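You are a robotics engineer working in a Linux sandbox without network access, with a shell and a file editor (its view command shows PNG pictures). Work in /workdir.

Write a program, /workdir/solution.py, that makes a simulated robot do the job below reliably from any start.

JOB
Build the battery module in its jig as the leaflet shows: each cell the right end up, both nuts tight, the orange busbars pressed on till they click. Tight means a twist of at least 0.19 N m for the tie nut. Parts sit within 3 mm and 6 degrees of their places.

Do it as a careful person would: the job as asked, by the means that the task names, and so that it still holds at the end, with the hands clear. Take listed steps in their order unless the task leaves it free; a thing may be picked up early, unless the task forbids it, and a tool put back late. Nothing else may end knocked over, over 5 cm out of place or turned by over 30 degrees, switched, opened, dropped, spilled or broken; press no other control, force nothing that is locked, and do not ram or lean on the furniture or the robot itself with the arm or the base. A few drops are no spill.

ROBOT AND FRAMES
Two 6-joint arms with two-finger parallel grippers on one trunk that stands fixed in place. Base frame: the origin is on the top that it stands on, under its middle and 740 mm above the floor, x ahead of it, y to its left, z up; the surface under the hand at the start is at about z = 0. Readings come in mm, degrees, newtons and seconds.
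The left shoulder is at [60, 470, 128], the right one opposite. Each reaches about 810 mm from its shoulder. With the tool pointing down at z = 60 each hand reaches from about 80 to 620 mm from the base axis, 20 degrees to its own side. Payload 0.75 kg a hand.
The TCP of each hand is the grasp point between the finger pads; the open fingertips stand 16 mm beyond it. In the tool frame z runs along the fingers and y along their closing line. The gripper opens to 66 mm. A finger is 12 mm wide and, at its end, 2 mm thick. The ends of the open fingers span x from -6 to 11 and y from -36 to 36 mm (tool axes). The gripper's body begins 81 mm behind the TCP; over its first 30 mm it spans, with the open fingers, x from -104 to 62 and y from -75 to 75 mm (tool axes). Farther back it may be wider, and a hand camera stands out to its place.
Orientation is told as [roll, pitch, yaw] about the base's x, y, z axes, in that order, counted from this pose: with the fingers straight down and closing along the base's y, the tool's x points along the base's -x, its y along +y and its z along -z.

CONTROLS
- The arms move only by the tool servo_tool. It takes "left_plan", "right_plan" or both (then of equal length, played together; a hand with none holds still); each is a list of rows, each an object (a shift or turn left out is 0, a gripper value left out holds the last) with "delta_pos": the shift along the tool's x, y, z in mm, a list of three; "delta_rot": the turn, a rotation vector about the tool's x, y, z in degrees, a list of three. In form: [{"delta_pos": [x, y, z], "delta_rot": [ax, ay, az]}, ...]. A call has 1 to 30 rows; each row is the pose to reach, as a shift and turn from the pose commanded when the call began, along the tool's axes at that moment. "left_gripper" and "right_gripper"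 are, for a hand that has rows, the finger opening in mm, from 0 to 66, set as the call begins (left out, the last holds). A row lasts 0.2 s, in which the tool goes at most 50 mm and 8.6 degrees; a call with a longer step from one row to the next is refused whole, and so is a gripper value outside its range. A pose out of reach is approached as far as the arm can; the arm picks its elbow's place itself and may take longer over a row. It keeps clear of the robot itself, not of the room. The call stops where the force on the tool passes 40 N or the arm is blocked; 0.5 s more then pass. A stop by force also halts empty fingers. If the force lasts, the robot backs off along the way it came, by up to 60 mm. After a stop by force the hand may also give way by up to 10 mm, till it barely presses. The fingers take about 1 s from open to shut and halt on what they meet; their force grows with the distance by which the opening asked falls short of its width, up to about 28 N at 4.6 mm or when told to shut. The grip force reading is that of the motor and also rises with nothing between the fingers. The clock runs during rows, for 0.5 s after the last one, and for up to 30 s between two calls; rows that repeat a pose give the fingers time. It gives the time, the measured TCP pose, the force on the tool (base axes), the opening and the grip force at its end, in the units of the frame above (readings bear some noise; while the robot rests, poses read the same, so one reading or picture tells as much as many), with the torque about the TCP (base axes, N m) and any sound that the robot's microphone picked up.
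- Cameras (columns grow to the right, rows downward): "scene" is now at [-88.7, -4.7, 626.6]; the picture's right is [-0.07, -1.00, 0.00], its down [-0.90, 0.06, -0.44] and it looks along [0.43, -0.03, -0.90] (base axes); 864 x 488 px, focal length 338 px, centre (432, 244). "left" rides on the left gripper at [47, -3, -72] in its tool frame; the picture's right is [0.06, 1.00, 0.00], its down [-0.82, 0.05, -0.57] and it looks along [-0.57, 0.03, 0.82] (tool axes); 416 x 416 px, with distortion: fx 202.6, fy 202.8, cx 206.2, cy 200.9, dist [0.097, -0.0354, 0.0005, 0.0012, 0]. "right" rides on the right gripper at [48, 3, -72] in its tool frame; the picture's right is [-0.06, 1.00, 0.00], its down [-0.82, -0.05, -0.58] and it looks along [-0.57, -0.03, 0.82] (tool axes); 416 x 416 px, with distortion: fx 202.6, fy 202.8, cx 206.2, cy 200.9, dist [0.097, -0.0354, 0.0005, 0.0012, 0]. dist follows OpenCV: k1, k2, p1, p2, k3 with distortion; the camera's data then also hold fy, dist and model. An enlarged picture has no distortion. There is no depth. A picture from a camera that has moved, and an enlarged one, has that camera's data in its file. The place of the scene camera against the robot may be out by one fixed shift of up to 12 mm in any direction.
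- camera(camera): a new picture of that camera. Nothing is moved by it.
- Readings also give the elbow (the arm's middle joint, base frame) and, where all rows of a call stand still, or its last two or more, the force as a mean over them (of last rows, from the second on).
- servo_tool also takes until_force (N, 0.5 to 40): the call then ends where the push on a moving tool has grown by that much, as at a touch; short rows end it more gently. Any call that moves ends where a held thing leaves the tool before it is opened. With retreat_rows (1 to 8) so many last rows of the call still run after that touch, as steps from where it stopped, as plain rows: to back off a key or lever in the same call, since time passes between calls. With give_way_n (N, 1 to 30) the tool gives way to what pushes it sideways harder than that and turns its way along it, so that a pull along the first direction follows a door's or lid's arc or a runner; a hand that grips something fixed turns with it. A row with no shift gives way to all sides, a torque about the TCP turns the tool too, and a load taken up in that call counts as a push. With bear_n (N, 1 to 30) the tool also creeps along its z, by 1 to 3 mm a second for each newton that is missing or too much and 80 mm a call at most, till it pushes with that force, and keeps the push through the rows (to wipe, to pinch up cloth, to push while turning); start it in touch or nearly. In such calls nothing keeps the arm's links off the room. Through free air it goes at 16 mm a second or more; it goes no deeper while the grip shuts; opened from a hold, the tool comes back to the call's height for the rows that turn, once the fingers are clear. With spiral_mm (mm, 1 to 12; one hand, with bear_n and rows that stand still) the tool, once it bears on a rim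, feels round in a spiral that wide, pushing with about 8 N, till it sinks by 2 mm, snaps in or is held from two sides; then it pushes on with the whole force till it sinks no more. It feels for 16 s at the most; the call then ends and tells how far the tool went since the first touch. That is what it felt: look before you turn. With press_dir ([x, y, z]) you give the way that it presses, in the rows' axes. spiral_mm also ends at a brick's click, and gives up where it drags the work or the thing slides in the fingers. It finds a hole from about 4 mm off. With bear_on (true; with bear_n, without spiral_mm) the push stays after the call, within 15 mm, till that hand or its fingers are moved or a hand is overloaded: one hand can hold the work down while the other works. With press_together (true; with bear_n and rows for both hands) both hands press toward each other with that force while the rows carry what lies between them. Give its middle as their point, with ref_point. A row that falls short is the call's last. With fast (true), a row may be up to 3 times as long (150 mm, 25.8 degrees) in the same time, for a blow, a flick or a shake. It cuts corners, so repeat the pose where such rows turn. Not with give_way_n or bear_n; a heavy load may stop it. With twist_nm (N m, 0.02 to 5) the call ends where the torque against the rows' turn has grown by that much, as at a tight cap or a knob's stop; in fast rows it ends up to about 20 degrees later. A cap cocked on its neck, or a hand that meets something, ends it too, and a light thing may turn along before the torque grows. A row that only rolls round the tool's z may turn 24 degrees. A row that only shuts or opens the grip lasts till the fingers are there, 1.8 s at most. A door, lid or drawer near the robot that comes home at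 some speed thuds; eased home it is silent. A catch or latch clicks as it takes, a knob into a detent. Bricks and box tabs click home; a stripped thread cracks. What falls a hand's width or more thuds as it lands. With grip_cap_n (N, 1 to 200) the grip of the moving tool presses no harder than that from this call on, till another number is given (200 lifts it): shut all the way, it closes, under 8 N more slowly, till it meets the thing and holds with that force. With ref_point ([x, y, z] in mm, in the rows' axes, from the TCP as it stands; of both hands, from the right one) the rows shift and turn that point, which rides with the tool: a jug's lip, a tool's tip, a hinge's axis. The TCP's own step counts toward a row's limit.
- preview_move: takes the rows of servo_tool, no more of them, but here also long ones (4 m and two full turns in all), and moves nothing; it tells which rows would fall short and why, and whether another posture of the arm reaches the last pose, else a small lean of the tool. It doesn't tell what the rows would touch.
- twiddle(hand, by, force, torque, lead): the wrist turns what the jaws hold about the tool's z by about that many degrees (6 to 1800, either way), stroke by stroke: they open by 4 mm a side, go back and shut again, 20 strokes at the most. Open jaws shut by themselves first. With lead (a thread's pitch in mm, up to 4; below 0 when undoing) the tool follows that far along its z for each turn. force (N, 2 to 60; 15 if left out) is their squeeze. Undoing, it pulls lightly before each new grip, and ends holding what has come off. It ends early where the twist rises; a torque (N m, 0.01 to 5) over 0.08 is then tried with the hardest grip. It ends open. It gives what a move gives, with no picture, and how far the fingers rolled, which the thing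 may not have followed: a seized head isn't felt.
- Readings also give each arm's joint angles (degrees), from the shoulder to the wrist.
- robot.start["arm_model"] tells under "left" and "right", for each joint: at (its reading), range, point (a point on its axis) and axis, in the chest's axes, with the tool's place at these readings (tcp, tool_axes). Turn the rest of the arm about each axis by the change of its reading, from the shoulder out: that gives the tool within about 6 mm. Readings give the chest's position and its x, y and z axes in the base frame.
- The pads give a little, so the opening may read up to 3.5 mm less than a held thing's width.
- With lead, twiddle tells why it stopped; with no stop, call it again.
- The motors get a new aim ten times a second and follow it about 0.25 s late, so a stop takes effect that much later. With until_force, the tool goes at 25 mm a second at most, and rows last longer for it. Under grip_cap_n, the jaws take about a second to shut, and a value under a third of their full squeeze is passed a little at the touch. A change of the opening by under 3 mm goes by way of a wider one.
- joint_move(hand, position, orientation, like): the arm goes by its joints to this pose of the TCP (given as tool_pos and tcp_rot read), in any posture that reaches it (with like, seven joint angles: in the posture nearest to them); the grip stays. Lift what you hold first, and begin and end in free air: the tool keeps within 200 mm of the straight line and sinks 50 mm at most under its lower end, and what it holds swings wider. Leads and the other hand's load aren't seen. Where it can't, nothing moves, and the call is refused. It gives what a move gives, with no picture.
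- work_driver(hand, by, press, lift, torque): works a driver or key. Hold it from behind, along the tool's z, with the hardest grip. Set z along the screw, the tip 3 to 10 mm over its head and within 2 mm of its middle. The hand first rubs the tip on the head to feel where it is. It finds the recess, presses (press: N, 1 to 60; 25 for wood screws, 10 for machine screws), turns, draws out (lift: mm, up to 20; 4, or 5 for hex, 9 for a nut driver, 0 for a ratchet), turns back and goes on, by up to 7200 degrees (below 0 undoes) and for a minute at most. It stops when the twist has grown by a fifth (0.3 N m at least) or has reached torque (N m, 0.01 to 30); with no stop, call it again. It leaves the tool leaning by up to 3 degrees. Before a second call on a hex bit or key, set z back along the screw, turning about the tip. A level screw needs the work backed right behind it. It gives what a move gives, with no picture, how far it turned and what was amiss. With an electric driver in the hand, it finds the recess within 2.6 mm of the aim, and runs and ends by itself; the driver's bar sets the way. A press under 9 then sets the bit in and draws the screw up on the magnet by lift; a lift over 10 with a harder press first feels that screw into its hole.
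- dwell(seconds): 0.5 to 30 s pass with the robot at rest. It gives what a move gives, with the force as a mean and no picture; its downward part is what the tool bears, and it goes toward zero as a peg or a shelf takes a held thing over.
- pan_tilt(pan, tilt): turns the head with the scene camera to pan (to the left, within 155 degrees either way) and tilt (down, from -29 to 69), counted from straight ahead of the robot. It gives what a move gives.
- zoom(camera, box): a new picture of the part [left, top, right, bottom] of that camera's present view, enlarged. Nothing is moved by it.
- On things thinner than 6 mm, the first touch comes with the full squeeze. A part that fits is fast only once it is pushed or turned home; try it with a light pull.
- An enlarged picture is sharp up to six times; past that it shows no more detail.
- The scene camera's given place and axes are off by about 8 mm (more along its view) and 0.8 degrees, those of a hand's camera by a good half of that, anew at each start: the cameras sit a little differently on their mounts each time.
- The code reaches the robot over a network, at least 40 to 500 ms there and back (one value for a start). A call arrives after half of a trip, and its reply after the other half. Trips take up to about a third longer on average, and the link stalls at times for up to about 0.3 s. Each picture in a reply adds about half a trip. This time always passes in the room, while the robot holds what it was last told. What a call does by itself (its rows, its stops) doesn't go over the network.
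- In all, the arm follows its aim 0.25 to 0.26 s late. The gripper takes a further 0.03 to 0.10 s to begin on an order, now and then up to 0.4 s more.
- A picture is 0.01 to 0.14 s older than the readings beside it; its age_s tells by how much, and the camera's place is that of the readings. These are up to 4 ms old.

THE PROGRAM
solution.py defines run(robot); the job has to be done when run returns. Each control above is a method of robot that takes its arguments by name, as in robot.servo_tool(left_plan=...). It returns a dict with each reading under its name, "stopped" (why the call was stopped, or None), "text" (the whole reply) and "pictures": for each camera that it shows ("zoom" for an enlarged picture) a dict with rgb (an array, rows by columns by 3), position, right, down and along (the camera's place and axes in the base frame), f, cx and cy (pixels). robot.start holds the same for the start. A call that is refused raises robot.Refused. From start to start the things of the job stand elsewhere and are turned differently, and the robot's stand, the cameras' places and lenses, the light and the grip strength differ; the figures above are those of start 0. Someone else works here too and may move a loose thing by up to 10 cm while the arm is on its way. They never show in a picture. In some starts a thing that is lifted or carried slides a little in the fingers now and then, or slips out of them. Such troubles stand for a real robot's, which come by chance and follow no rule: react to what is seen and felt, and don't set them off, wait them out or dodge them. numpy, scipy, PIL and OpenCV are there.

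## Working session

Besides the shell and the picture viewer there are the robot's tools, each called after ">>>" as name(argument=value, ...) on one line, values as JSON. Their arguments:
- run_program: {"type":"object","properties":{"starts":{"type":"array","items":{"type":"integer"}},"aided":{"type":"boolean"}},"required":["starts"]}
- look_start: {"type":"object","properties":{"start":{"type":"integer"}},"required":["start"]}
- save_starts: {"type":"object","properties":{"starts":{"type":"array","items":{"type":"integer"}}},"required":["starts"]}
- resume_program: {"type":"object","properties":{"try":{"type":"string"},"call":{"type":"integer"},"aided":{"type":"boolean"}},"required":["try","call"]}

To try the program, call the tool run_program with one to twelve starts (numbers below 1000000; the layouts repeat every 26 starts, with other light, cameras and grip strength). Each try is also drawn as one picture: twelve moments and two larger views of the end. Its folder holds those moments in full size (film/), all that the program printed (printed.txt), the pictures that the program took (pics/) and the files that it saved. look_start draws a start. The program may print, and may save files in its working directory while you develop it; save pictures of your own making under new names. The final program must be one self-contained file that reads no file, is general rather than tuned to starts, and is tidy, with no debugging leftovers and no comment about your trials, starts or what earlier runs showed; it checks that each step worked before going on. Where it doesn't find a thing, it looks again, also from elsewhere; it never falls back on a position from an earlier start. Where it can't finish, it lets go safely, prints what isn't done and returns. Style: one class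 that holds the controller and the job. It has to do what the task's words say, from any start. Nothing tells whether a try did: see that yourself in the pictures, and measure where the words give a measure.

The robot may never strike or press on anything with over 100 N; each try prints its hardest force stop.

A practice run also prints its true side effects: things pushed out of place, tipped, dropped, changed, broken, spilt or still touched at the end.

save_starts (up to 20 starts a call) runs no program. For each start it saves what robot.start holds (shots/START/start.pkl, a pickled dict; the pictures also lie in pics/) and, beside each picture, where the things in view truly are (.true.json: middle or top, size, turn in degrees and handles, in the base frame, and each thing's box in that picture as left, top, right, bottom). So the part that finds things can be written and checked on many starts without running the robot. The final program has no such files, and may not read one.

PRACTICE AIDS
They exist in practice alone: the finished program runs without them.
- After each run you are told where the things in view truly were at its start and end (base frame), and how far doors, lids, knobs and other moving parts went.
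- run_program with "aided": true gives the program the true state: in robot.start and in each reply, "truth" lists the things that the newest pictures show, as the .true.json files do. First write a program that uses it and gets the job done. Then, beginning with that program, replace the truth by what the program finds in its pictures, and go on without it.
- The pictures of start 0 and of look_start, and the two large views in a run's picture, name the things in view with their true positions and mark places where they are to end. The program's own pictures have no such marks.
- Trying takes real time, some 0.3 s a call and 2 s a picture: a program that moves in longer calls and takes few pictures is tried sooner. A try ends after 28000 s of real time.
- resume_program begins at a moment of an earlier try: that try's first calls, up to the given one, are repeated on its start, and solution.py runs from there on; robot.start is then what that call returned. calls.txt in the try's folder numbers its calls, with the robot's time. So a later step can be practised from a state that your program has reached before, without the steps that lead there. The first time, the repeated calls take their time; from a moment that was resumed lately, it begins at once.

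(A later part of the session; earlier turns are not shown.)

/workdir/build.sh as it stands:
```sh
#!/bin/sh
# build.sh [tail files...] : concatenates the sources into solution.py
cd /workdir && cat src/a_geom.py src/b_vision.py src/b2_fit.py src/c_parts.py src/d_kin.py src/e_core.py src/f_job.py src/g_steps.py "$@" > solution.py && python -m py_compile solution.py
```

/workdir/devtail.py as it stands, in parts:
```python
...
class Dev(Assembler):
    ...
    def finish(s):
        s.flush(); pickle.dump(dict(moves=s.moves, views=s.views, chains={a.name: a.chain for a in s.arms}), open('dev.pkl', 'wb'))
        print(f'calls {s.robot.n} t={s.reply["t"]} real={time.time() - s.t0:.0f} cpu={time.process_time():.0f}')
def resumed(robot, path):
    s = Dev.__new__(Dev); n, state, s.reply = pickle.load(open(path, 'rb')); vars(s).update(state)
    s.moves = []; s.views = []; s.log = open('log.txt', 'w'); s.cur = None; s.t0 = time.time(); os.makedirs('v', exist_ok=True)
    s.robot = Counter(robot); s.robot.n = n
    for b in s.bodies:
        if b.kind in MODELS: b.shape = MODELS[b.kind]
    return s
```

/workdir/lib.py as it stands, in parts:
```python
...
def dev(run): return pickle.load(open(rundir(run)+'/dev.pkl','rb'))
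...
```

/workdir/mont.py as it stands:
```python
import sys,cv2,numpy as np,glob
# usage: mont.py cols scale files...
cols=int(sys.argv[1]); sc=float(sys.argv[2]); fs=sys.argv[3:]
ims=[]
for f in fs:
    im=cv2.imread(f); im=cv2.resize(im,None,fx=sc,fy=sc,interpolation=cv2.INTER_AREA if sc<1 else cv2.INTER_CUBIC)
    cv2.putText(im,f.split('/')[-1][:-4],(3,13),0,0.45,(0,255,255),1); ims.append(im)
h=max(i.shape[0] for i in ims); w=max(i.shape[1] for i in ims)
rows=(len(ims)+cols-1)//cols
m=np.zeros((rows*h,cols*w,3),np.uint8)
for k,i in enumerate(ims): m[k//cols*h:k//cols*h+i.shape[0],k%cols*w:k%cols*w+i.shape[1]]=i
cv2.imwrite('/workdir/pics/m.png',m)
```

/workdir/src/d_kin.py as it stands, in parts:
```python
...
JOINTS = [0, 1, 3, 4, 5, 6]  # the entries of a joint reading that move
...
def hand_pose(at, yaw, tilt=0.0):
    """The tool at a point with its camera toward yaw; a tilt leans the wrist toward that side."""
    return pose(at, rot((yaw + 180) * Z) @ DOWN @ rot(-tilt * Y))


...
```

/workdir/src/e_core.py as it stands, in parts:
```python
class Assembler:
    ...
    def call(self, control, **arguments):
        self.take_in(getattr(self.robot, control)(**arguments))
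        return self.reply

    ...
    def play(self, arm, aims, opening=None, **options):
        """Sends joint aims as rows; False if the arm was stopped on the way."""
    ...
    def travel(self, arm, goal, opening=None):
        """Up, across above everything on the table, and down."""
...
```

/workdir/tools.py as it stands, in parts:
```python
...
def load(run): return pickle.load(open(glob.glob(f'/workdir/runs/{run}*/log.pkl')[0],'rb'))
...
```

>>> run_program(starts=[0,1,2,11])

```text
start 0: the program crashed; ended at 591 s after 325 calls; force stops 0; side effects: none; picture: runs/012_start0/film.png
truly, at the start (base frame, mm): lower cell holder middle [97.0, -242.0, 47.0], turned -122.0 degrees; cooling plate middle [425.0, 291.0, 21.0], turned 95.0 degrees; upper cell holder middle [307.0, -385.0, 7.0], turned -107.0 degrees; module cell middle [252.0, 269.0, 39.0], turned -98.0 degrees; module cell middle [212.0, 319.0, 39.0], turned -51.0 degrees; module cell middle [200.0, 231.0, 39.0], turned -4.0 degrees; module cell middle [303.0, 306.0, 39.0], turned 43.0 degrees; module cell middle [285.0, 175.0, 39.0], turned 90.0 degrees; module cell middle [194.0, 188.0, 39.0], turned 137.0 degrees; module cell middle [240.0, 182.0, 39.0], turned -176.0 degrees; module cell middle [206.0, 275.0, 39.0], turned -129.0 degrees; module cell middle [246.0, 225.0, 39.0], turned -82.0 degrees; module cell middle [297.0, 263.0, 39.0], turned -35.0 degrees; module cell middle [257.0, 312.0, 39.0], turned 12.0 degrees; module cell middle [291.0, 219.0, 39.0], turned 59.0 degrees; insulated busbar middle [389.0, 51.0, 17.0], turned -81.0 degrees
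truly, at the end (base frame, mm): lower cell holder middle [272.0, -41.0, 57.0], turned -90.0 degrees; cooling plate middle [425.0, 291.0, 21.0], turned 95.0 degrees; upper cell holder middle [307.0, -385.0, 7.0], turned -107.0 degrees; module cell middle [253.0, 24.0, 49.0], turned -11.0 degrees; module cell middle [289.0, 25.0, 49.0], turned 57.0 degrees; module cell middle [254.0, -54.0, 49.0], turned -169.0 degrees; module cell middle [254.0, -2.0, 49.0], turned 94.0 degrees; module cell middle [254.0, -80.0, 49.0], turned 63.0 degrees; module cell middle [290.0, -79.0, 49.0], turned 49.0 degrees; module cell middle [254.0, -106.0, 49.0], turned 94.0 degrees; module cell middle [290.0, -54.0, 49.0], turned 42.0 degrees; module cell middle [254.0, -28.0, 49.0], turned -51.0 degrees; module cell middle [290.0, -28.0, 49.0], turned -148.0 degrees; module cell middle [257.0, 312.0, 39.0], turned 12.0 degrees; module cell middle [290.0, -106.0, 49.0], turned 69.0 degrees; insulated busbar middle [389.0, 51.0, 17.0], turned -81.0 degrees
calls 325 t=589.8 real=729 cpu=38
Traceback (most recent call last):
  File "solution.py", line 1193, in run
    for y in ROWS: s.insert_cell(kind, x, y)
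                   ~~~~~~~~~~~~~^^^^^^^^^^^^
  File "solution.py", line 1108, in insert_cell
    if not self.take(arm, part, grip):
           ~~~~~~~~~^^^^^^^^^^^^^^^^^
  File "solution.py", line 1029, in take
    self.move(arm, goal(low))
    ~~~~~~~~~^^^^^^^^^^^^^^^^
  File "solution.py", line 840, in move
    return self.follow(arm, straight(chain, arm.q, inner, pace), opening, free)
           ~~~~~~~~~~~^^^^^^^^^^^^^^^^^^^^^^^^^^^^^^^^^^^^^^^^^^^^^^^^^^^^^^^^^
  File "solution.py", line 824, in follow
    done = self.play(arm, aims + aims[-1:], opening)
  File "solution.py", line 804, in play
    reply = self.call('servo_tool', **{arm.name + '_plan': [row(s[:3], s[3:]) for s in steps]}, **options)
  File "solution.py", line 779, in call
    self.take_in(getattr(self.robot, control)(**arguments))
                 ~~~~~~~~~~~~~~~~~~~~~~~~~~~~^^^^^^^^^^^^^
  File "solution.py", line 1128, in g
    s.n += 1; r = f(**k)
                  ~^^^^^
Refused: row 1 steps farther than a row can; nothing moved

start 1: the program ran to its end; ended at 533 s after 338 calls; force stops 0; side effects: none; picture: runs/012_start1/film.png
truly, at the start (base frame, mm): lower cell holder middle [86.0, -235.0, 47.0], turned -106.0 degrees; cooling plate middle [115.0, 138.0, 21.0], turned -82.0 degrees; upper cell holder middle [308.0, -268.0, 7.0], turned 109.0 degrees; module cell middle [397.0, 362.0, 39.0], turned -77.0 degrees; module cell middle [342.0, 395.0, 39.0], turned -30.0 degrees; module cell middle [362.0, 309.0, 39.0], turned 17.0 degrees; module cell middle [431.0, 415.0, 39.0], turned 64.0 degrees; module cell middle [461.0, 287.0, 39.0], turned 111.0 degrees; module cell middle [371.0, 266.0, 39.0], turned 158.0 degrees; module cell middle [416.0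, 276.0, 39.0], turned -155.0 degrees; module cell middle [352.0, 352.0, 39.0], turned -108.0 degrees; module cell middle [406.0, 319.0, 39.0], turned -61.0 degrees; module cell middle [441.0, 372.0, 39.0], turned -14.0 degrees; module cell middle [387.0, 405.0, 39.0], turned 33.0 degrees; module cell middle [451.0, 329.0, 39.0], turned 80.0 degrees; insulated busbar middle [408.0, 143.0, 17.0], turned -91.0 degrees
truly, at the end (base frame, mm): lower cell holder middle [272.0, 60.0, 57.0], turned -90.0 degrees; cooling plate middle [115.0, 138.0, 21.0], turned -82.0 degrees; upper cell holder middle [308.0, -268.0, 7.0], turned 109.0 degrees; module cell middle [290.0, 73.0, 49.0], turned -133.0 degrees; module cell middle [254.0, 125.0, 49.0], turned -3.0 degrees; module cell middle [290.0, -5.0, 49.0], turned -55.0 degrees; module cell middle [291.0, 99.0, 49.0], turned -24.0 degrees; module cell middle [255.0, 73.0, 49.0], turned 42.0 degrees; module cell middle [255.0, 21.0, 49.0], turned 111.0 degrees; module cell middle [254.0, -6.0, 49.0], turned 134.0 degrees; module cell middle [254.0, 47.0, 49.0], turned -179.0 degrees; module cell middle [291.0, 21.0, 49.0], turned -126.0 degrees; module cell middle [291.0, 125.0, 49.0], turned -81.0 degrees; module cell middle [254.0, 98.0, 49.0], turned -36.0 degrees; module cell middle [290.0, 47.0, 49.0], turned 11.0 degrees; insulated busbar middle [408.0, 143.0, 17.0], turned -91.0 degrees
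calls 338 t=532.9 real=677 cpu=43

start 2: the program ran to its end; ended at 749 s after 403 calls; force stops 0; side effects: none; picture: runs/012_start2/film.png
truly, at the start (base frame, mm): lower cell holder middle [61.0, -183.0, 47.0], turned 109.0 degrees; cooling plate middle [346.0, 263.0, 21.0], turned 74.0 degrees; upper cell holder middle [319.0, -435.0, 7.0], turned 4.0 degrees; module cell middle [103.0, 253.0, 39.0], turned -80.0 degrees; module cell middle [49.0, 288.0, 39.0], turned -33.0 degrees; module cell middle [65.0, 201.0, 39.0], turned 14.0 degrees; module cell middle [140.0, 304.0, 39.0], turned 61.0 degrees; module cell middle [163.0, 174.0, 39.0], turned 108.0 degrees; module cell middle [73.0, 158.0, 39.0], turned 155.0 degrees; module cell middle [118.0, 166.0, 39.0], turned -158.0 degrees; module cell middle [57.0, 245.0, 39.0], turned -111.0 degrees; module cell middle [110.0, 210.0, 39.0], turned -64.0 degrees; module cell middle [148.0, 261.0, 39.0], turned -17.0 degrees; module cell middle [95.0, 296.0, 39.0], turned 30.0 degrees; module cell middle [156.0, 218.0, 39.0], turned 77.0 degrees; insulated busbar middle [400.0, 44.0, 17.0], turned -92.0 degrees
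truly, at the end (base frame, mm): lower cell holder middle [222.0, -40.0, 57.0], turned -90.0 degrees; cooling plate middle [346.0, 263.0, 21.0], turned 74.0 degrees; upper cell holder middle [319.0, -435.0, 7.0], turned 4.0 degrees; module cell middle [189.0, 65.0, 32.0], turned 24.0 degrees; module cell middle [241.0, 25.0, 49.0], turned 178.0 degrees; module cell middle [145.0, -67.0, 16.0], turned 85.0 degrees; module cell middle [205.0, -2.0, 49.0], turned -169.0 degrees; module cell middle [202.0, -51.0, 43.0], turned 11.0 degrees; module cell middle [241.0, -79.0, 49.0], turned 107.0 degrees; module cell middle [205.0, -105.0, 49.0], turned -87.0 degrees; module cell middle [241.0, -53.0, 49.0], turned 39.0 degrees; module cell middle [43.0, -27.0, 11.0], turned 94.0 degrees; module cell middle [240.0, -28.0, 49.0], turned 112.0 degrees; module cell middle [241.0, -2.0, 49.0], turned 161.0 degrees; module cell middle [241.0, -105.0, 49.0], turned -53.0 degrees; insulated busbar middle [397.0, -36.0, 17.0], turned -92.0 degrees
calls 403 t=748.9 real=928 cpu=46

start 11: the program ran to its end; ended at 670 s after 336 calls; force stops 0; side effects: none; picture: runs/012_start11/film.png
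truly, at the start (base frame, mm): lower cell holder middle [69.0, -268.0, 47.0], turned 11.0 degrees; cooling plate middle [342.0, 331.0, 21.0], turned 107.0 degrees; upper cell holder middle [285.0, -365.0, 7.0], turned -76.0 degrees; module cell middle [119.0, 250.0, 39.0], turned -121.0 degrees; module cell middle [102.0, 311.0, 39.0], turned -74.0 degrees; module cell middle [57.0, 235.0, 39.0], turned -27.0 degrees; module cell middle [181.0, 264.0, 39.0], turned 20.0 degrees; module cell middle [114.0, 151.0, 39.0], turned 67.0 degrees; module cell middle [35.0, 197.0, 39.0], turned 114.0 degrees; module cell middle [74.0, 174.0, 39.0], turned 161.0 degrees; module cell middle [80.0, 273.0, 39.0], turned -152.0 degrees; module cell middle [97.0, 212.0, 39.0], turned -105.0 degrees; module cell middle [159.0, 226.0, 39.0], turned -58.0 degrees; module cell middle [141.0, 288.0, 39.0], turned -11.0 degrees; module cell middle [136.0, 188.0, 39.0], turned 36.0 degrees; insulated busbar middle [350.0, 101.0, 17.0], turned -81.0 degrees
truly, at the end (base frame, mm): lower cell holder middle [222.0, -40.0, 57.0], turned -90.0 degrees; cooling plate middle [342.0, 331.0, 21.0], turned 107.0 degrees; upper cell holder middle [285.0, -365.0, 7.0], turned -76.0 degrees; module cell middle [205.0, 25.0, 49.0], turned 9.0 degrees; module cell middle [241.0, 25.0, 49.0], turned 56.0 degrees; module cell middle [240.0, -53.0, 49.0], turned -178.0 degrees; module cell middle [205.0, -53.0, 49.0], turned 126.0 degrees; module cell middle [205.0, -79.0, 49.0], turned 65.0 degrees; module cell middle [241.0, -27.0, 49.0], turned -97.0 degrees; module cell middle [241.0, -105.0, 49.0], turned 71.0 degrees; module cell middle [241.0, -1.0, 49.0], turned 58.0 degrees; module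 cell middle [205.0, -27.0, 49.0], turned 44.0 degrees; module cell middle [241.0, -79.0, 49.0], turned 53.0 degrees; module cell middle [205.0, -1.0, 49.0], turned 119.0 degrees; module cell middle [205.0, -105.0, 49.0], turned 127.0 degrees; insulated busbar middle [350.0, 101.0, 17.0], turned -81.0 degrees
calls 336 t=669.8 real=808 cpu=41
```

```bash
cd /workdir && tail -22 runs/012_start0/log.txt | cut -c1-170; cat runs/012_start*/replies.txt | cut -c1-400; grep -E '\*\* (choice|gripped|in hand|entered|seated|verified)' runs/012_start2/log.txt | cut -c1-120
```

```text
[316] ** entered [-1.06  0.09  9.39 -0.04  0.2   0.14]
[317] l move (contact) to [256.1  -4.7  82.5] err=[ 0.22  0.16  3.05 -0.21 -0.16  0.3 ] F=[1.8, -2.7, 14.9] g=20.2 
[317] ** seated [ 0.07  0.39  1.03  0.16 -0.2   0.3 ]
[319] l move (contact) to [256.2  -4.5 125.5] err=[-0.02  0.33 -2.22  0.39  0.01  0.18] F=[-0.7, -0.1, -4.5] g=27.0 
[320]    l sees lower14 ok n=105 share=0.90 surp=1.0 step=[-0.29 -0.35 -0.22 -0.14 -0.01 -0.09]
[320]    l sees plus20 ok n=66 share=0.75 surp=2.4 step=[-0.76  1.68  0.27  1.78  0.25 -0.85]
[320]    l sees jig12 ok n=59 share=0.98 surp=0.8 step=[-0.1   0.12  0.11  0.08 -0.04  0.04]
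[320]    l sees plus18 ok n=39 share=1.00 surp=0.8 step=[ 0.16 -0.06 -0.15 -0.01  0.05  0.01]
[320]    l sees plus19 ok n=47 share=0.96 surp=3.1 step=[ 1.33  0.36 -0.02  0.16 -0.61  0.06]
[320]    l sees plus21 ok n=46 share=0.84 surp=0.6 step=[-0.12  0.04 -0.07  0.05 -0.04  0.  ]
[320]    l sees minus22 ok n=60 share=0.90 surp=2.2 step=[-0.41  0.26  0.25 -0.13  0.1  -0.02]
[320]    l sees minus23 ok n=49 share=0.87 surp=1.4 step=[-0.21  0.1  -0.05 -0.13 -0.02 -0.01]
[320]    l sees minus24 ok n=39 share=0.89 surp=1.2 step=[-0.21 -0.12  0.06 -0.   -0.08 -0.02]
[320]    l sees minus25 ok n=83 share=0.93 surp=2.1 step=[-0.14 -0.44  0.03  0.13  0.05 -0.09]
[320]    l sees minus27 NO n=80 share=1.00 surp=6.0 step=[-0.17  1.51  0.07  2.05 -0.19 -0.57]
[320]    l sees busbar29 ok n=89 share=1.00 surp=3.1 step=[ 0.58 -0.63  0.01  0.09  0.04 -0.13]
[320]    l sees busbar30 ok n=33 share=1.00 surp=1.0 step=[ 0.    0.23  0.08 -0.09 -0.02  0.02]
[320] ** verified [-1.35 -0.15  1.5  -0.07  1.43 -0.52]
[320] ** choice plus left 6.9 120 [  0.01  -0.    69.31  -0.   -14.    -0.  ]
[322] l move to [256.8 310.6 141.8] err=[ -1.05  -3.61  -0.98   6.92 -14.92  12.37] F=[2.9, -3.1, -1.2] g=32.9 
[323]    l sees plus16 NO n=67 share=0.23 surp=1.3 step=[0.5  0.99 0.35 0.04 0.06 0.01]
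[324]    l sees plus16 ok n=67 share=0.61 surp=3.4 step=[12.47 10.59 -0.85  0.03 -0.05  0.04]
149 servo_tool None ['heard: thud']
[40] ** choice lower right 3.8 0 [ -0.37   0.    21.3   18.82  -0.   179.01]
[48] ** gripped 60.9 33.1 [ 0.45  0.72 -1.02 -0.14 -0.02  0.17]
[50] ** in hand [   4.11   -0.03   19.91  -19.18    0.38 -178.7 ] 60.9
[53] ** in hand [   4.18   -0.01   19.98  -19.24    0.45 -178.65] 60.9
[55] ** in hand [   4.22   -0.01   20.    -19.24    0.43 -178.66] 60.9
[56] ** seated [-2.2   0.93  1.34  0.23  0.68  0.15]
[59] ** verified [-0.45 -0.   -0.12  0.25  0.15 -0.02]
[60] ** choice minus left 4.3 320 [ 1.08 -0.   69.25 -0.   -8.   -0.  ]
[69] ** gripped 20.2 32.9 [-0.07  1.03 -0.45  0.15  0.02  0.03]
[71] ** in hand [10.07 -2.11 69.05  2.27  7.66  4.89] 20.2
[73] ** in hand [10.4  -2.06 68.98  2.24  7.87  4.94] 20.2
[79] ** in hand [10.46 -2.   68.95  2.15  7.87  4.95] 19.9
[87] ** entered [ 2.97 -0.45 19.13 -0.03 -0.8  -0.09]
[88] ** seated [ 7.13  0.51 19.    0.42 -2.58  0.03]
[91] ** verified [ 1.41  0.93  0.89  0.1  -0.45 -0.  ]
[91] ** choice minus left 4.7 320 [  0.01  -0.    69.31  -0.   -14.    -0.  ]
[99] ** gripped 20.2 33.3 [-0.15  0.14  0.44 -0.17  0.18 -0.02]
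[101] ** in hand [15.72 -1.84 69.31  1.91 13.11  1.6 ] 20.2
[103] ** in hand [15.93 -1.89 69.33  1.9  13.24  1.59] 20.2
[105] ** in hand [16.34 -1.77 69.2   1.73 13.68  1.77] 20.2
[114] ** entered [ 0.14 -0.02 13.07  0.2  -0.21 -0.11]
[115] ** seated [-0.12  0.38  1.79  0.01 -0.22 -0.1 ]
[118] ** verified [-0.64  0.48  2.41  0.11 -0.59 -0.03]
[118] ** choice minus left 3.5 120 [ 1.08 -0.   69.25 -0.   -8.   -0.  ]
[126] ** gripped 19.9 32.7 [ 0.25 -0.21  0.53 -0.43 -0.09 -0.18]
[128] ** in hand [10.61  1.14 69.09 -1.22  7.21 -0.64] 19.9
[131] ** in hand [10.69  1.09 69.09 -1.13  7.14 -0.53] 19.9
[135] ** in hand [14.67  0.28 68.11 -0.25 10.95  0.49] 19.9
[144] ** entered [ 8.61  1.62 32.76  0.76 -3.16  0.01]
[145] ** seated [10.67  2.54 27.1   1.05 -3.57 -0.2 ]
[148] ** verified [ -7.6   -1.32 -23.17  -0.51   2.54  -0.27]
[148] ** choice minus left 10.0 140 [  0.01  -0.    69.31  -0.   -14.    -0.  ]
[164] ** gripped 20.1 32.7 [ 0.73  0.27 -0.49  0.17 -0.1   0.16]
[166] ** in hand [17.11  2.06 66.52 -1.97 13.34  0.95] 20.1
[169] ** in hand [17.33  1.91 66.54 -1.84 13.48  0.92] 20.1
[173] ** in hand [17.37  1.85 66.62 -1.76 13.52  0.89] 20.1
[178] ** entered [-0.91  0.43  8.83  0.01  0.17  0.13]
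[179] ** seated [ 0.11  1.04  1.53  0.21 -0.13  0.2 ]
[182] ** verified [-1.    0.09  3.15  0.24 -0.38  0.19]
[182] ** choice minus left 9.6 140 [ -1.07   0.    69.25  -0.   -20.    -0.  ]
[191] ** gripped 19.9 33.4 [-0.58 -0.8   0.48  0.08 -0.01  0.17]
[193] ** in hand [25.86 -1.89 64.34  1.63 21.9  -0.74] 19.9
[195] ** in hand [26.04 -1.42 64.35  1.11 22.02 -0.68] 19.9
[197] ** in hand [26.02 -1.28 64.39  0.95 21.97 -0.67] 19.9
[202] ** entered [ 5.47  0.36 19.2   0.18 -1.29  0.06]
[203] ** seated [10.99  0.47 19.06  0.52 -3.09  0.37]
[206] ** verified [ 2.59 -0.72 -0.95 -0.12 -0.67 -0.05]
[206] ** choice minus left 16.0 60 [ -2.14   0.    69.08  -0.   -26.    -0.  ]
[216] ** gripped 20.0 32.9 [ 0.2   0.18  0.66  0.06 -0.03  0.15]
[218] ** in hand [29.58 -1.57 62.04  1.63 26.66  0.25] 20.0
[221] ** in hand [29.85 -1.54 61.84  1.54 26.78  0.31] 20.0
[224] ** in hand [29.83 -1.48 61.81  1.43 26.63  0.33] 20.0
[225] ** entered [-0.64  0.32  8.6   0.29  0.22  0.05]
[226] ** seated [ 0.51  0.34  1.72  0.13 -0.26  0.2 ]
[229] ** verified [ 0.    0.21  2.74  0.27 -1.2   0.23]
[229] ** choice plus left 8.4 200 [ -1.07   0.    69.25  -0.   -20.    -0.  ]
[238] ** gripped 19.7 32.7 [-0.12  0.65  0.23  0.04  0.05 -0.12]
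[240] ** in hand [23.89 -0.96 65.1   0.82 19.56 -0.22] 19.7
[242] ** in hand [24.07 -0.96 65.08  0.82 19.55 -0.25] 19.7
[247] ** in hand [24.35 -0.95 64.72  0.81 19.58 -0.3 ] 19.7
[251] ** entered [ 0.05  0.47  7.13 -0.05  0.29  0.18]
[252] ** seated [ 1.02  0.4   0.75  0.06 -0.3   0.06]
[255] ** verified [-1.38 -0.5   0.76 -0.74  0.79  0.15]
[255] ** choice plus left 10.1 40 [ -1.07   0.    69.25  -0.   -20.    -0.  ]
[262] ** gripped 20.3 32.5 [ 0.41  0.09 -0.01 -0.18 -0.26 -0.29]
[264] ** in hand [23.58 -1.59 64.65  1.67 21.2   0.17] 20.3
[267] ** in hand [23.67 -1.49 64.98  1.44 21.55 -0.26] 20.3
[270] ** in hand [24.02 -1.51 64.36  1.45 21.41 -0.22] 20.3
[279] ** entered [-0.05 -0.37  9.68 -0.18  0.14 -0.09]
[280] ** seated [ 0.54 -0.06  0.3  -0.18  0.05  0.15]
[283] ** verified [-1.67 -0.14  0.38  0.03  1.16  0.02]
[283] ** choice plus left 5.6 120 [ 1.08 -0.   69.25 -0.   -8.   -0.  ]
[293] ** gripped 19.9 32.9 [ 0.2  -0.15  0.27 -0.06  0.    0.16]
[295] ** in hand [ 9.61 -2.07 68.98  1.95  6.28  0.69] 19.9
[298] ** in hand [ 9.79 -2.02 69.14  1.88  6.68  0.73] 19.9
[301] ** in hand [13.87 -0.01 69.49  0.22 11.61  2.65] 19.9
[310] ** entered [ 7.44  1.01 31.97  0.63 -2.61  0.14]
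[311] ** seated [ 8.62  1.36 25.63  0.86 -3.1   0.12]
[314] ** verified [ -7.73  -3.37 -24.83  -0.54   2.73  -0.02]
[314] ** choice plus left 9.8 120 [ -1.07   0.    69.25  -0.   -20.    -0.  ]
[330] ** gripped 19.8 33.0 [ 0.24 -0.45 -0.4  -0.09 -0.13 -0.02]
[332] ** in hand [23.99 -1.66 63.73  1.68 21.14  0.  ] 19.8
[335] ** in hand [24.26 -1.72 63.57  1.69 21.26  0.2 ] 19.8
[339] ** in hand [24.41 -1.63 63.74  1.61 21.59  0.26] 19.8
[348] ** entered [-0.09  0.38  7.95  0.02  0.22  0.03]
[349] ** seated [ 1.43 -0.01  0.59 -0.17 -0.07  0.29]
[352] ** verified [-0.57  0.29  0.66  0.26  0.47  0.17]
[352] ** choice plus left 20.6 140 [ -1.07   0.    69.25  -0.   -20.    -0.  ]
[361] ** gripped 19.7 33.5 [ 0.13 -0.23  0.17 -0.02 -0.15  0.01]
[363] ** in hand [22.92 -1.69 64.85  1.42 19.41 -0.93] 19.7
[366] ** in hand [22.99 -1.55 65.34  1.21 19.8  -0.77] 19.7
[368] ** in hand [23.1  -1.42 65.55  1.15 20.04 -0.72] 19.7
[371] ** entered [ 0.25  0.46  9.71  0.09  0.15 -0.01]
[372] ** seated [ 0.83  0.23  0.33  0.01 -0.05  0.1 ]
[375] ** verified [ 1.93  2.06 -0.71  1.41  0.03  0.01]
[375] ** choice plus left 20.5 140 [ -2.14   0.    69.08  -0.   -26.    -0.  ]
[386] ** gripped 19.9 33.5 [ 0.23 -0.14 -0.02 -0.08 -0.04  0.07]
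[388] ** in hand [30.27 -0.59 61.35  0.44 26.85 -0.03] 19.9
[390] ** in hand [30.58 -0.6  61.2   0.44 27.09  0.03] 19.9
[392] ** in hand [30.91 -0.59 61.13  0.4  27.36  0.05] 19.9
[399] ** entered [-1.11  0.64  8.42 -0.03  0.11 -0.05]
[400] ** seated [ 0.65  0.57  0.63  0.07 -0.28  0.14]
[403] ** verified [-0.16 -0.15  1.23  0.21  0.74  0.12]
```

```bash
cd /workdir && python t12.py 012
```

```text
012_start0l 114
  j 0 34 [0.05 0.15] sd 0.093 tau -0.0 -0.0
  j 1 56 [0.34 0.05 0.23 0.14 0.04] sd 0.237 tau -8.3 -3.4
  j 2 70 [ 1.96  0.34  0.68  0.03 -0.33] sd 0.262 tau -4.3 -3.1
  j 3 61 [ 0.06  0.12  0.47  0.5  -1.57] sd 0.148 tau -0.3 0.3
  j 4 73 [-0.05  0.16 -0.03  0.36 -0.12] sd 0.198 tau -0.4 0.3
  j 5 68 [0.02 0.16] sd 0.181 tau 0.0 0.0
012_start0r 15
  j 4 8 [-0.22  0.41 -1.81 -1.79  0.35] sd 0.181 tau -0.2 -0.1
012_start11l 115
  j 0 43 [0.03 0.17] sd 0.107 tau -0.0 -0.0
  j 1 69 [-0.1   0.25  0.17  0.12  0.17] sd 0.167 tau -8.2 -3.0
  j 2 81 [ 1.01  0.3   0.42  0.02 -0.3 ] sd 0.209 tau -4.2 -2.8
  j 3 74 [ 0.08  0.13  0.71 -0.27 -2.52] sd 0.138 tau -0.3 0.3
  j 4 82 [-0.07  0.07  0.53  0.46 -1.36] sd 0.207 tau -0.4 0.5
  j 5 76 [0.15 0.15] sd 0.199 tau 0.0 0.0
012_start11r 13
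012_start1l 124
  j 0 34 [0.06 0.15] sd 0.116 tau -0.0 -0.0
  j 1 71 [-0.47  0.52  0.11  0.07  0.13] sd 0.116 tau -7.6 -4.0
  j 2 84 [0.4  0.04 0.2  0.08 0.01] sd 0.216 tau -4.0 -3.3
  j 3 59 [ 0.02  0.12  1.82 -0.09 -1.57] sd 0.123 tau -0.1 0.1
  j 4 80 [ 0.18  0.24  1.54 -0.57  1.27] sd 0.213 tau -0.2 0.0
  j 5 62 [-0.    0.21] sd 0.196 tau 0.0 0.0
012_start1r 15
  j 4 8 [-0.45  0.68 -2.61 -2.55  0.34] sd 0.181 tau -0.2 -0.2
012_start2l 180
  j 0 59 [-0.    0.12] sd 0.116 tau -0.0 -0.0
  j 1 96 [-0.19  0.05  0.14  0.16  0.03] sd 0.523 tau -8.2 -2.9
  j 2 99 [-0.81  0.66 -0.18 -0.09  0.23] sd 0.357 tau -4.2 -2.7
  j 3 93 [-0.02  0.04  0.42  0.59  1.74] sd 0.147 tau -0.2 0.2
  j 4 118 [ 0.07  0.19  0.07 -0.14  1.43] sd 0.265 tau -0.3 0.4
  j 5 106 [-0.02  0.12] sd 0.183 tau -0.0 0.0
012_start2r 11
```

```bash
cd /workdir && awk -F'[][]' '$2>=71 && $2<=91' runs/012_start2/log.txt | grep -v busbar | cut -c1-150;  awk -F'[][]' '$2>=130 && $2<=146' runs/012_start2/log.txt | grep -v busbar| cut -c1-150
```

```text
[71]    l sees minus25 ok n=89 share=0.97 surp=3.8 step=[-0.9  -0.87 -1.09 -1.44  1.13 -5.1 ]
[71]    l sees jig12 ok n=38 share=1.00 surp=1.8 step=[ 0.39  0.57  0.26 -0.03 -0.    0.34]
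[71]    l sees plus17 ok n=47 share=0.70 surp=1.8 step=[ 0.9  -0.01  0.07  0.24 -0.12 -0.04]
[71]    l sees plus19 ok n=48 share=0.70 surp=1.8 step=[-0.25 -0.08  0.1  -0.07  0.4   0.02]
[71] ** in hand [10.07 -2.11 69.05  2.27  7.66  4.89] 20.2
[72] l move to [202.  -81.3 160.5] err=[-1.32  0.06 -4.94  0.3   0.21  0.09] F=[5.7, -21.5, 3.9] g=20.2 
[73]    l sees minus25 ok n=89 share=1.00 surp=1.1 step=[ 0.08  0.37  0.05  0.19 -0.05 -0.07]
[73]    l sees jig12 ok n=59 share=1.00 surp=1.9 step=[-0.98 -1.13 -0.24 -0.44  0.12 -0.28]
[73]    l sees lower14 ok n=151 share=0.96 surp=1.5 step=[ 0.11 -1.76  0.17 -0.15  0.12  0.02]
[73] ** in hand [10.4  -2.06 68.98  2.24  7.87  4.94] 20.2
[74] l move to [204.5 -81.2 160.9] err=[ 0.63  0.85 -4.58  0.78  0.03 -0.07] F=[-1.0, 0.9, -6.0] g=20.2 
[75] l move to [203.4 -80.7 161.8] err=[-0.37  1.24 -3.69  0.66  0.22 -0.09] F=[0.4, 0.6, -4.8] g=20.2 
[76] l move to [204.9 -82.6 168.8] err=[ 1.03 -0.56  3.31 -0.29 -0.36 -0.04] F=[1.9, -9.8, -0.8] g=19.9 
[77] l move to [204.1 -82.4 162.4] err=[ 0.33 -0.48 -3.09 -0.02 -0.23 -0.05] F=[5.7, -19.1, 3.6] g=19.9 
[78] l move to [203.1 -83.4 107.3] err=[-0.66 -1.28  1.74 -0.18  0.28  0.18] F=[1.1, -4.9, 3.4] g=19.9 
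[79]    l sees minus25 ok n=86 share=1.00 surp=0.9 step=[ 0.13  0.1   0.03  0.01 -0.13 -0.01]
[79]    l sees jig12 ok n=46 share=1.00 surp=1.2 step=[-0.75  0.09  0.2   0.09  0.01  0.11]
[79]    l sees lower14 ok n=127 share=0.88 surp=1.3 step=[ 0.23 -0.11 -0.16 -0.14  0.09 -0.15]
[79] ** in hand [10.46 -2.   68.95  2.15  7.87  4.95] 19.9
[80] l move to [204.3 -83.3 106.1] err=[ 0.19 -1.34  0.55 -0.27 -0.13  0.2 ] F=[3.1, -12.9, -0.3] g=19.9 
[81] l move to [203.2 -81.7 106. ] err=[-0.91  0.25  0.55  0.21  0.11 -0.33] F=[2.2, -9.2, -3.4] g=19.9 
[82] l move to [203.8 -81.6 106.8] err=[-0.21  0.35  1.35  0.12 -0.1  -0.  ] F=[2.5, -9.2, -0.9] g=19.9 
[83] l move to [204.1 -82.5 105. ] err=[ 0.08 -0.55 -0.45 -0.18 -0.12 -0.  ] F=[2.3, -9.4, 1.7] g=19.9 
[84] l move to [204.1 -82.4 104.9] err=[ 0.08 -0.46 -0.55 -0.18 -0.12 -0.01] F=[-0.1, 1.5, -1.6] g=19.9 
[85] l move to [203.5 -82.8 104.9] err=[-0.62 -0.86 -0.65 -0.2   0.18 -0.04] F=[0.7, 0.5, -1.3] g=19.9 
[86] l move to [203.9 -81.5 105. ] err=[-0.12  0.44 -0.45  0.11  0.01 -0.02] F=[0.0, -1.8, -2.6] g=19.9 
[87] l move (contact) to [203.6 -84.  102.6] err=[-0.51 -2.02  9.06 -0.8   0.03 -0.08] F=[1.2, -9.3, 14.8] g=19.9 
[87] ** entered [ 2.97 -0.45 19.13 -0.03 -0.8  -0.09]
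[88] l move (contact) to [204.  -86.  102.4] err=[-0.1  -4.09 20.77 -2.57 -0.41  0.01] F=[0.6, -6.0, 20.2] g=19.9 
[88] ** seated [ 7.13  0.51 19.    0.42 -2.58  0.03]
[90] l move (contact) to [205.  -81.1 125.7] err=[ 0.16  1.83 -3.72  0.51 -0.05  0.11] F=[-2.3, 10.9, -4.0] g=27.1 
[91]    l sees lower14 ok n=191 share=0.77 surp=0.9 step=[ 0.11 -0.43  0.24 -0.17 -0.08  0.02]
[91]    l sees minus25 NO n=79 share=0.10 surp=3.7 step=[ 0.58  2.46 -1.98 -2.55  0.57 -0.06]
[91]    l sees jig12 ok n=61 share=1.00 surp=0.8 step=[-0.03  0.3  -0.06  0.05 -0.01 -0.06]
[91] ** verified [ 1.41  0.93  0.89  0.1  -0.45 -0.  ]
[91] ** choice minus left 4.7 320 [  0.01  -0.    69.31  -0.   -14.    -0.  ]
[130] l move to [204.  -30.6 173.3] err=[-1.59  0.42  7.09 -0.84 -0.13 -0.01] F=[3.2, -11.9, 2.6] g=19.9 
[131]    l sees minus26 ok n=88 share=1.00 surp=0.6 step=[-0.07  0.06 -0.01 -0.08  0.11 -0.11]
[131]    l sees jig12 ok n=60 share=1.00 surp=1.0 step=[-0.34 -0.29 -0.66 -0.1   0.09 -0.14]
[131]    l sees lower14 ok n=163 share=0.88 surp=1.3 step=[ 0.2  -0.92 -0.18 -0.1   0.02 -0.08]
[131] ** in hand [10.69  1.09 69.09 -1.13  7.14 -0.53] 19.9
[132] l move to [203.5 -29.7 167.4] err=[-1.56  0.01  1.49 -0.26 -0.03  0.23] F=[0.7, -2.7, 3.3] g=19.9 
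[133] l move to [204.6 -32.9 123.9] err=[-0.44 -3.15 18.03 -2.16 -0.33  0.11] F=[1.7, -4.5, 20.8] g=19.9 
[134]    l sees minus26 NO n=88 share=1.00 surp=7.2 step=[-0.52  2.02  0.    2.23  0.51  0.88]
[134]    l sees jig12 ok n=69 share=1.00 surp=0.7 step=[ 0.02  0.33 -0.06  0.12  0.01  0.06]
[134]    l sees lower14 ok n=163 share=0.81 surp=1.6 step=[ 0.19 -0.36 -0.11 -0.1   0.05 -0.12]
[134]    l sees minus25 NO n=25 share=0.36 surp=4.5 step=[ 0.48  2.67 -4.32 -2.48  0.56 -0.01]
[135]    l sees minus26 ok n=88 share=0.97 surp=1.3 step=[-0.78  4.11  0.32  3.82  0.76 -1.1 ]
[135]    l sees jig12 ok n=69 share=1.00 surp=0.8 step=[-0.11  0.13 -0.01  0.04  0.    0.04]
[135]    l sees lower14 ok n=160 share=0.86 surp=1.0 step=[ 0.07 -0.16 -0.06 -0.06  0.05 -0.06]
[135]    l sees minus25 NO n=22 share=0.41 surp=4.4 step=[ 0.33  2.58 -4.15 -2.54  0.5  -0.  ]
[135] ** in hand [14.67  0.28 68.11 -0.25 10.95  0.49] 19.9
[136] l move to [204.1 -30.3 123.6] err=[-0.87 -1.16 17.95 -1.67 -0.63 -0.17] F=[1.3, -6.6, 11.9] g=19.9 
[137] l move to [204.5 -31.3 123.4] err=[-0.56 -2.18 17.73 -1.97 -0.52 -0.2 ] F=[-3.1, 5.8, 17.5] g=19.9 
[138] l move to [204.9 -32.  123.4] err=[-0.16 -2.89 17.73 -2.17 -0.53  0.  ] F=[-3.0, 4.7, 19.6] g=19.9 
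[139] l move to [205.2 -32.3 123.3] err=[ 0.14 -3.19 17.63 -2.27 -0.62  0.02] F=[1.3, -5.3, 27.1] g=19.9 
[140] l move to [205.4 -31.8 123.2] err=[ 0.34 -2.69 17.53 -2.17 -0.53  0.  ] F=[-2.6, 4.7, 21.5] g=19.9 
[141] l move to [205.2 -30.5 122.8] err=[ 0.14 -1.39 17.12 -1.77 -0.53  0.  ] F=[-2.1, 10.0, 20.6] g=19.9 
[142] l move to [205.5 -31.3 122.8] err=[ 0.44 -2.2  17.12 -1.97 -0.62  0.02] F=[-3.4, 10.4, 23.0] g=20.1 
[143] l move to [205.7 -31.4 122.7] err=[ 0.64 -2.3  17.02 -2.07 -0.62  0.02] F=[-0.5, 0.1, 29.3] g=20.1 
[144] l move (contact) to [205.7 -33.9 116.4] err=[ 0.62 -4.86 22.65 -3.17 -0.73 -0.01] F=[1.4, -2.4, 32.2] g=20.1 
[144] ** entered [ 8.61  1.62 32.76  0.76 -3.16  0.01]
[145] l move (contact) to [206.3 -35.5 110.7] err=[ 1.21 -6.43 28.97 -3.57 -1.02 -0.2 ] F=[-1.1, 1.9, 33.4] g=19.9 
[145] ** seated [10.67  2.54 27.1   1.05 -3.57 -0.2 ]
```

```bash
cd /workdir && cat > t14.py <<'E'
from lib import *
M=[]
for d in sorted(glob.glob(f'runs/{sys.argv[1]}*')):
    D=pickle.load(open(d+'/dev.pkl','rb')); ms=[m for m in D['moves'] if m['arm']=='left']
    for a,b in zip(ms,ms[1:]):
        if b['free'] and a['free'] and abs(b['goal']-b['q']).max()<1.3 and abs(a['goal']-a['q']).max()<1.3 and abs(b['force'][2])<9: M.append((a,b))
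for j in range(6):
    print('joint',j)
    for name,sel in (('same small',lambda a,b,d:a['way'][j]*b['way'][j]>.99 and d<.3),('same mid',lambda a,b,d:a['way'][j]*b['way'][j]>.99 and .3<=d<1),('same big',lambda a,b,d:abs(b['way'][j])>.99 and d>=1 and a['way'][j]*b['way'][j]>.99),
        ('rev small',lambda a,b,d:a['way'][j]*b['way'][j]<-.99 and d<.3),('rev mid',lambda a,b,d:a['way'][j]*b['way'][j]<-.99 and .3<=d<1),('rev big',lambda a,b,d:a['way'][j]*b['way'][j]<-.99 and d>=1),('still',lambda a,b,d:abs(b['way'][j])<.5)):
        S=[(a,b) for a,b in M if sel(a,b,abs(b['goal'][j]-b['start'][j]))]
        if len(S)>3:
            e=np.array([(b['q'][j]-b['goal'][j])*np.sign(b['way'][j]) for a,b in S]); st=np.mean([abs(b['q'][j]-b['start'][j])<.04 for a,b in S])
            print('  %-11s n=%3d over=%.3f sd=%.3f stuck=%.2f'%(name,len(S),e.mean(),e.std(),st),np.percentile(e,[5,25,50,75,95]))
E
python t14.py 012; python mont.py 3 0.72 runs/012_start2/v/00{73,79,91}.jpg
```

```text
joint 0
  same small  n= 48 over=-0.002 sd=0.098 stuck=0.08 [-0.15 -0.07 -0.02  0.06  0.16]
  same mid    n=  5 over=0.035 sd=0.102 stuck=0.00 [-0.11  0.01  0.06  0.08  0.15]
  rev small   n= 40 over=0.034 sd=0.087 stuck=0.00 [-0.13 -0.01  0.03  0.1   0.18]
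  rev mid     n=  5 over=-0.042 sd=0.134 stuck=0.00 [-0.21 -0.16  0.01  0.02  0.12]
  still       n=131 over=-0.008 sd=0.079 stuck=0.58 [-0.12 -0.03 -0.01  0.03  0.1 ]
joint 1
  same small  n= 64 over=-0.024 sd=0.141 stuck=0.17 [-0.23 -0.12 -0.03  0.07  0.19]
  same mid    n= 36 over=-0.167 sd=0.265 stuck=0.06 [-0.72 -0.25 -0.14  0.02  0.18]
  same big    n= 31 over=-0.025 sd=0.221 stuck=0.00 [-0.47 -0.15  0.03  0.13  0.26]
  rev small   n= 45 over=-0.015 sd=0.183 stuck=0.18 [-0.26 -0.12 -0.03  0.08  0.27]
  rev mid     n= 29 over=-0.094 sd=0.207 stuck=0.00 [-0.52 -0.22 -0.07  0.02  0.17]
  rev big     n= 12 over=0.076 sd=0.273 stuck=0.00 [-0.27 -0.08  0.03  0.15  0.56]
  still       n= 78 over=-0.031 sd=0.224 stuck=0.42 [-0.43 -0.05 -0.01  0.03  0.36]
joint 2
  same small  n= 60 over=-0.004 sd=0.180 stuck=0.25 [-0.26 -0.11 -0.03  0.1   0.35]
  same mid    n= 45 over=0.008 sd=0.301 stuck=0.04 [-0.35 -0.2  -0.04  0.2   0.51]
  same big    n= 44 over=0.024 sd=0.332 stuck=0.00 [-0.56 -0.14  0.03  0.16  0.53]
  rev small   n= 45 over=0.036 sd=0.247 stuck=0.20 [-0.3  -0.16  0.02  0.18  0.49]
  rev mid     n= 32 over=-0.011 sd=0.257 stuck=0.00 [-0.32 -0.19  0.02  0.12  0.33]
  rev big     n= 23 over=-0.202 sd=0.340 stuck=0.00 [-0.66 -0.47 -0.24 -0.04  0.41]
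  still       n= 54 over=-0.064 sd=0.213 stuck=0.19 [-0.47 -0.19 -0.01  0.05  0.26]
joint 3
  same small  n= 72 over=0.014 sd=0.137 stuck=0.14 [-0.18 -0.08 -0.02  0.1   0.28]
  same mid    n= 37 over=-0.026 sd=0.167 stuck=0.00 [-0.3  -0.12 -0.05  0.04  0.23]
  same big    n= 10 over=-0.146 sd=0.176 stuck=0.00 [-0.4  -0.21 -0.16 -0.05  0.12]
  rev small   n= 56 over=0.015 sd=0.147 stuck=0.12 [-0.18 -0.09  0.01  0.12  0.28]
  rev mid     n= 20 over=0.019 sd=0.184 stuck=0.00 [-0.29 -0.07  0.04  0.16  0.26]
  rev big     n=  4 over=-0.008 sd=0.215 stuck=0.00 [-0.3  -0.11  0.04  0.15  0.21]
  still       n= 63 over=-0.010 sd=0.110 stuck=0.30 [-0.2  -0.07 -0.01  0.04  0.18]
joint 4
  same small  n= 62 over=0.066 sd=0.216 stuck=0.05 [-0.21 -0.06  0.01  0.19  0.46]
  same mid    n= 48 over=-0.024 sd=0.309 stuck=0.04 [-0.46 -0.27 -0.05  0.2   0.49]
  same big    n= 46 over=0.002 sd=0.275 stuck=0.00 [-0.44 -0.17  0.    0.16  0.45]
  rev small   n= 51 over=0.048 sd=0.206 stuck=0.10 [-0.26 -0.07  0.03  0.24  0.37]
  rev mid     n= 34 over=-0.096 sd=0.225 stuck=0.06 [-0.45 -0.27 -0.08  0.09  0.24]
  rev big     n= 15 over=-0.226 sd=0.190 stuck=0.00 [-0.47 -0.36 -0.27 -0.08  0.06]
  still       n= 52 over=0.052 sd=0.141 stuck=0.21 [-0.17 -0.04  0.05  0.13  0.34]
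joint 5
  same small  n= 64 over=0.017 sd=0.171 stuck=0.14 [-0.21 -0.14  0.02  0.14  0.28]
  same mid    n= 43 over=-0.037 sd=0.222 stuck=0.05 [-0.37 -0.21 -0.01  0.13  0.27]
  same big    n= 21 over=-0.036 sd=0.230 stuck=0.00 [-0.41 -0.17 -0.01  0.16  0.3 ]
  rev small   n= 55 over=0.010 sd=0.168 stuck=0.11 [-0.25 -0.1   0.02  0.11  0.27]
  rev mid     n= 34 over=0.033 sd=0.210 stuck=0.03 [-0.32 -0.12  0.05  0.21  0.33]
  rev big     n=  6 over=0.071 sd=0.157 stuck=0.00 [-0.16 -0.01  0.09  0.18  0.26]
  still       n= 64 over=0.016 sd=0.154 stuck=0.20 [-0.26 -0.07 -0.    0.1   0.28]
```

View /workdir/pics/m.png

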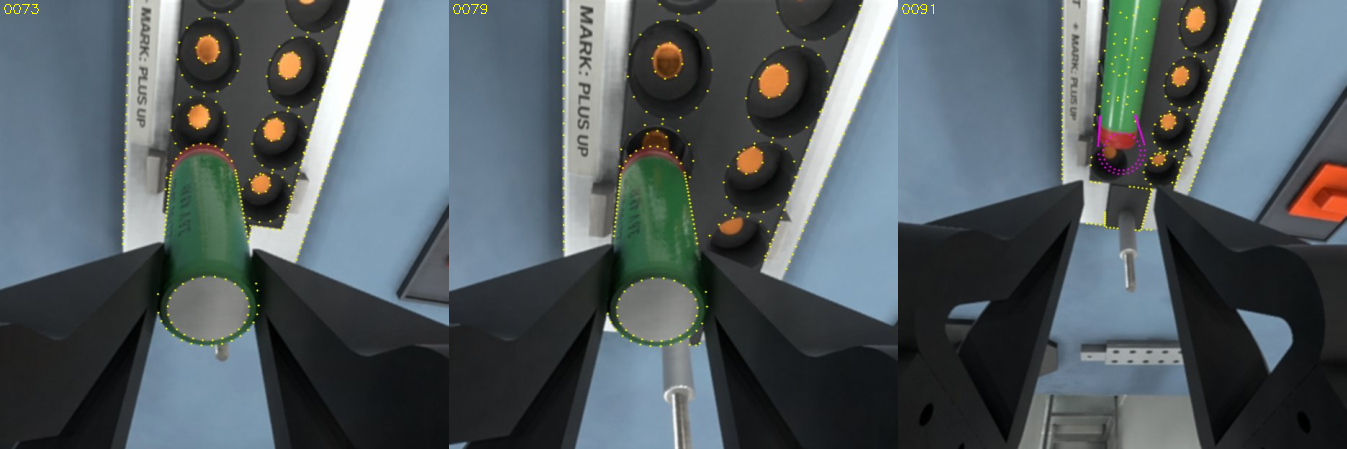

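```bash
cd /workdir && cat > x3.py <<'E'
def run(robot):
    s = resumed(robot, '/workdir/runs/012_start2/cp_lower.pkl'); arm = s.arms[0]
    try:
        s.travel(arm, hand_pose((204, -40, 170), 105, 10))
        def show(tag):
            r = s.reply; print(tag, 'aim-q', arm.aim - arm.q, 'q', arm.q - q0, 'read', np.array(r['left_joint angles'])[JOINTS] - j0, r['left_force'], r['left_tool_pos'])
        q0 = arm.q.copy(); j0 = np.array(s.reply['left_joint angles'])[JOINTS]
        for n in (1, 1, 1, 1, 5, 5, 5):
            s.play(arm, [arm.aim] * n); show(f'still{n}')
        s.call('dwell', seconds=2); show('dwell')
        for k in range(10):
            s.play(arm, [arm.aim + 0.1 * np.array([1, 1, 1, 1, 1, 1])]); show('ramp')
        for k in range(8):
            s.play(arm, [arm.aim + 0.02 * i * np.array([1, 1, 1, 1, 1, 1]) for i in range(1, 11)]); show('slow')
    finally:
        s.finish()
E
./build.sh devtail.py x3.py; grep CHECK runs/012_start2/log.txt
```

```text
[40] CHECKPOINT setup t=84.9 real=126
[60] CHECKPOINT lower t=129.9 real=181
[229] CHECKPOINT minus t=435.2 real=542
[403] CHECKPOINT plus t=748.9 real=928
```

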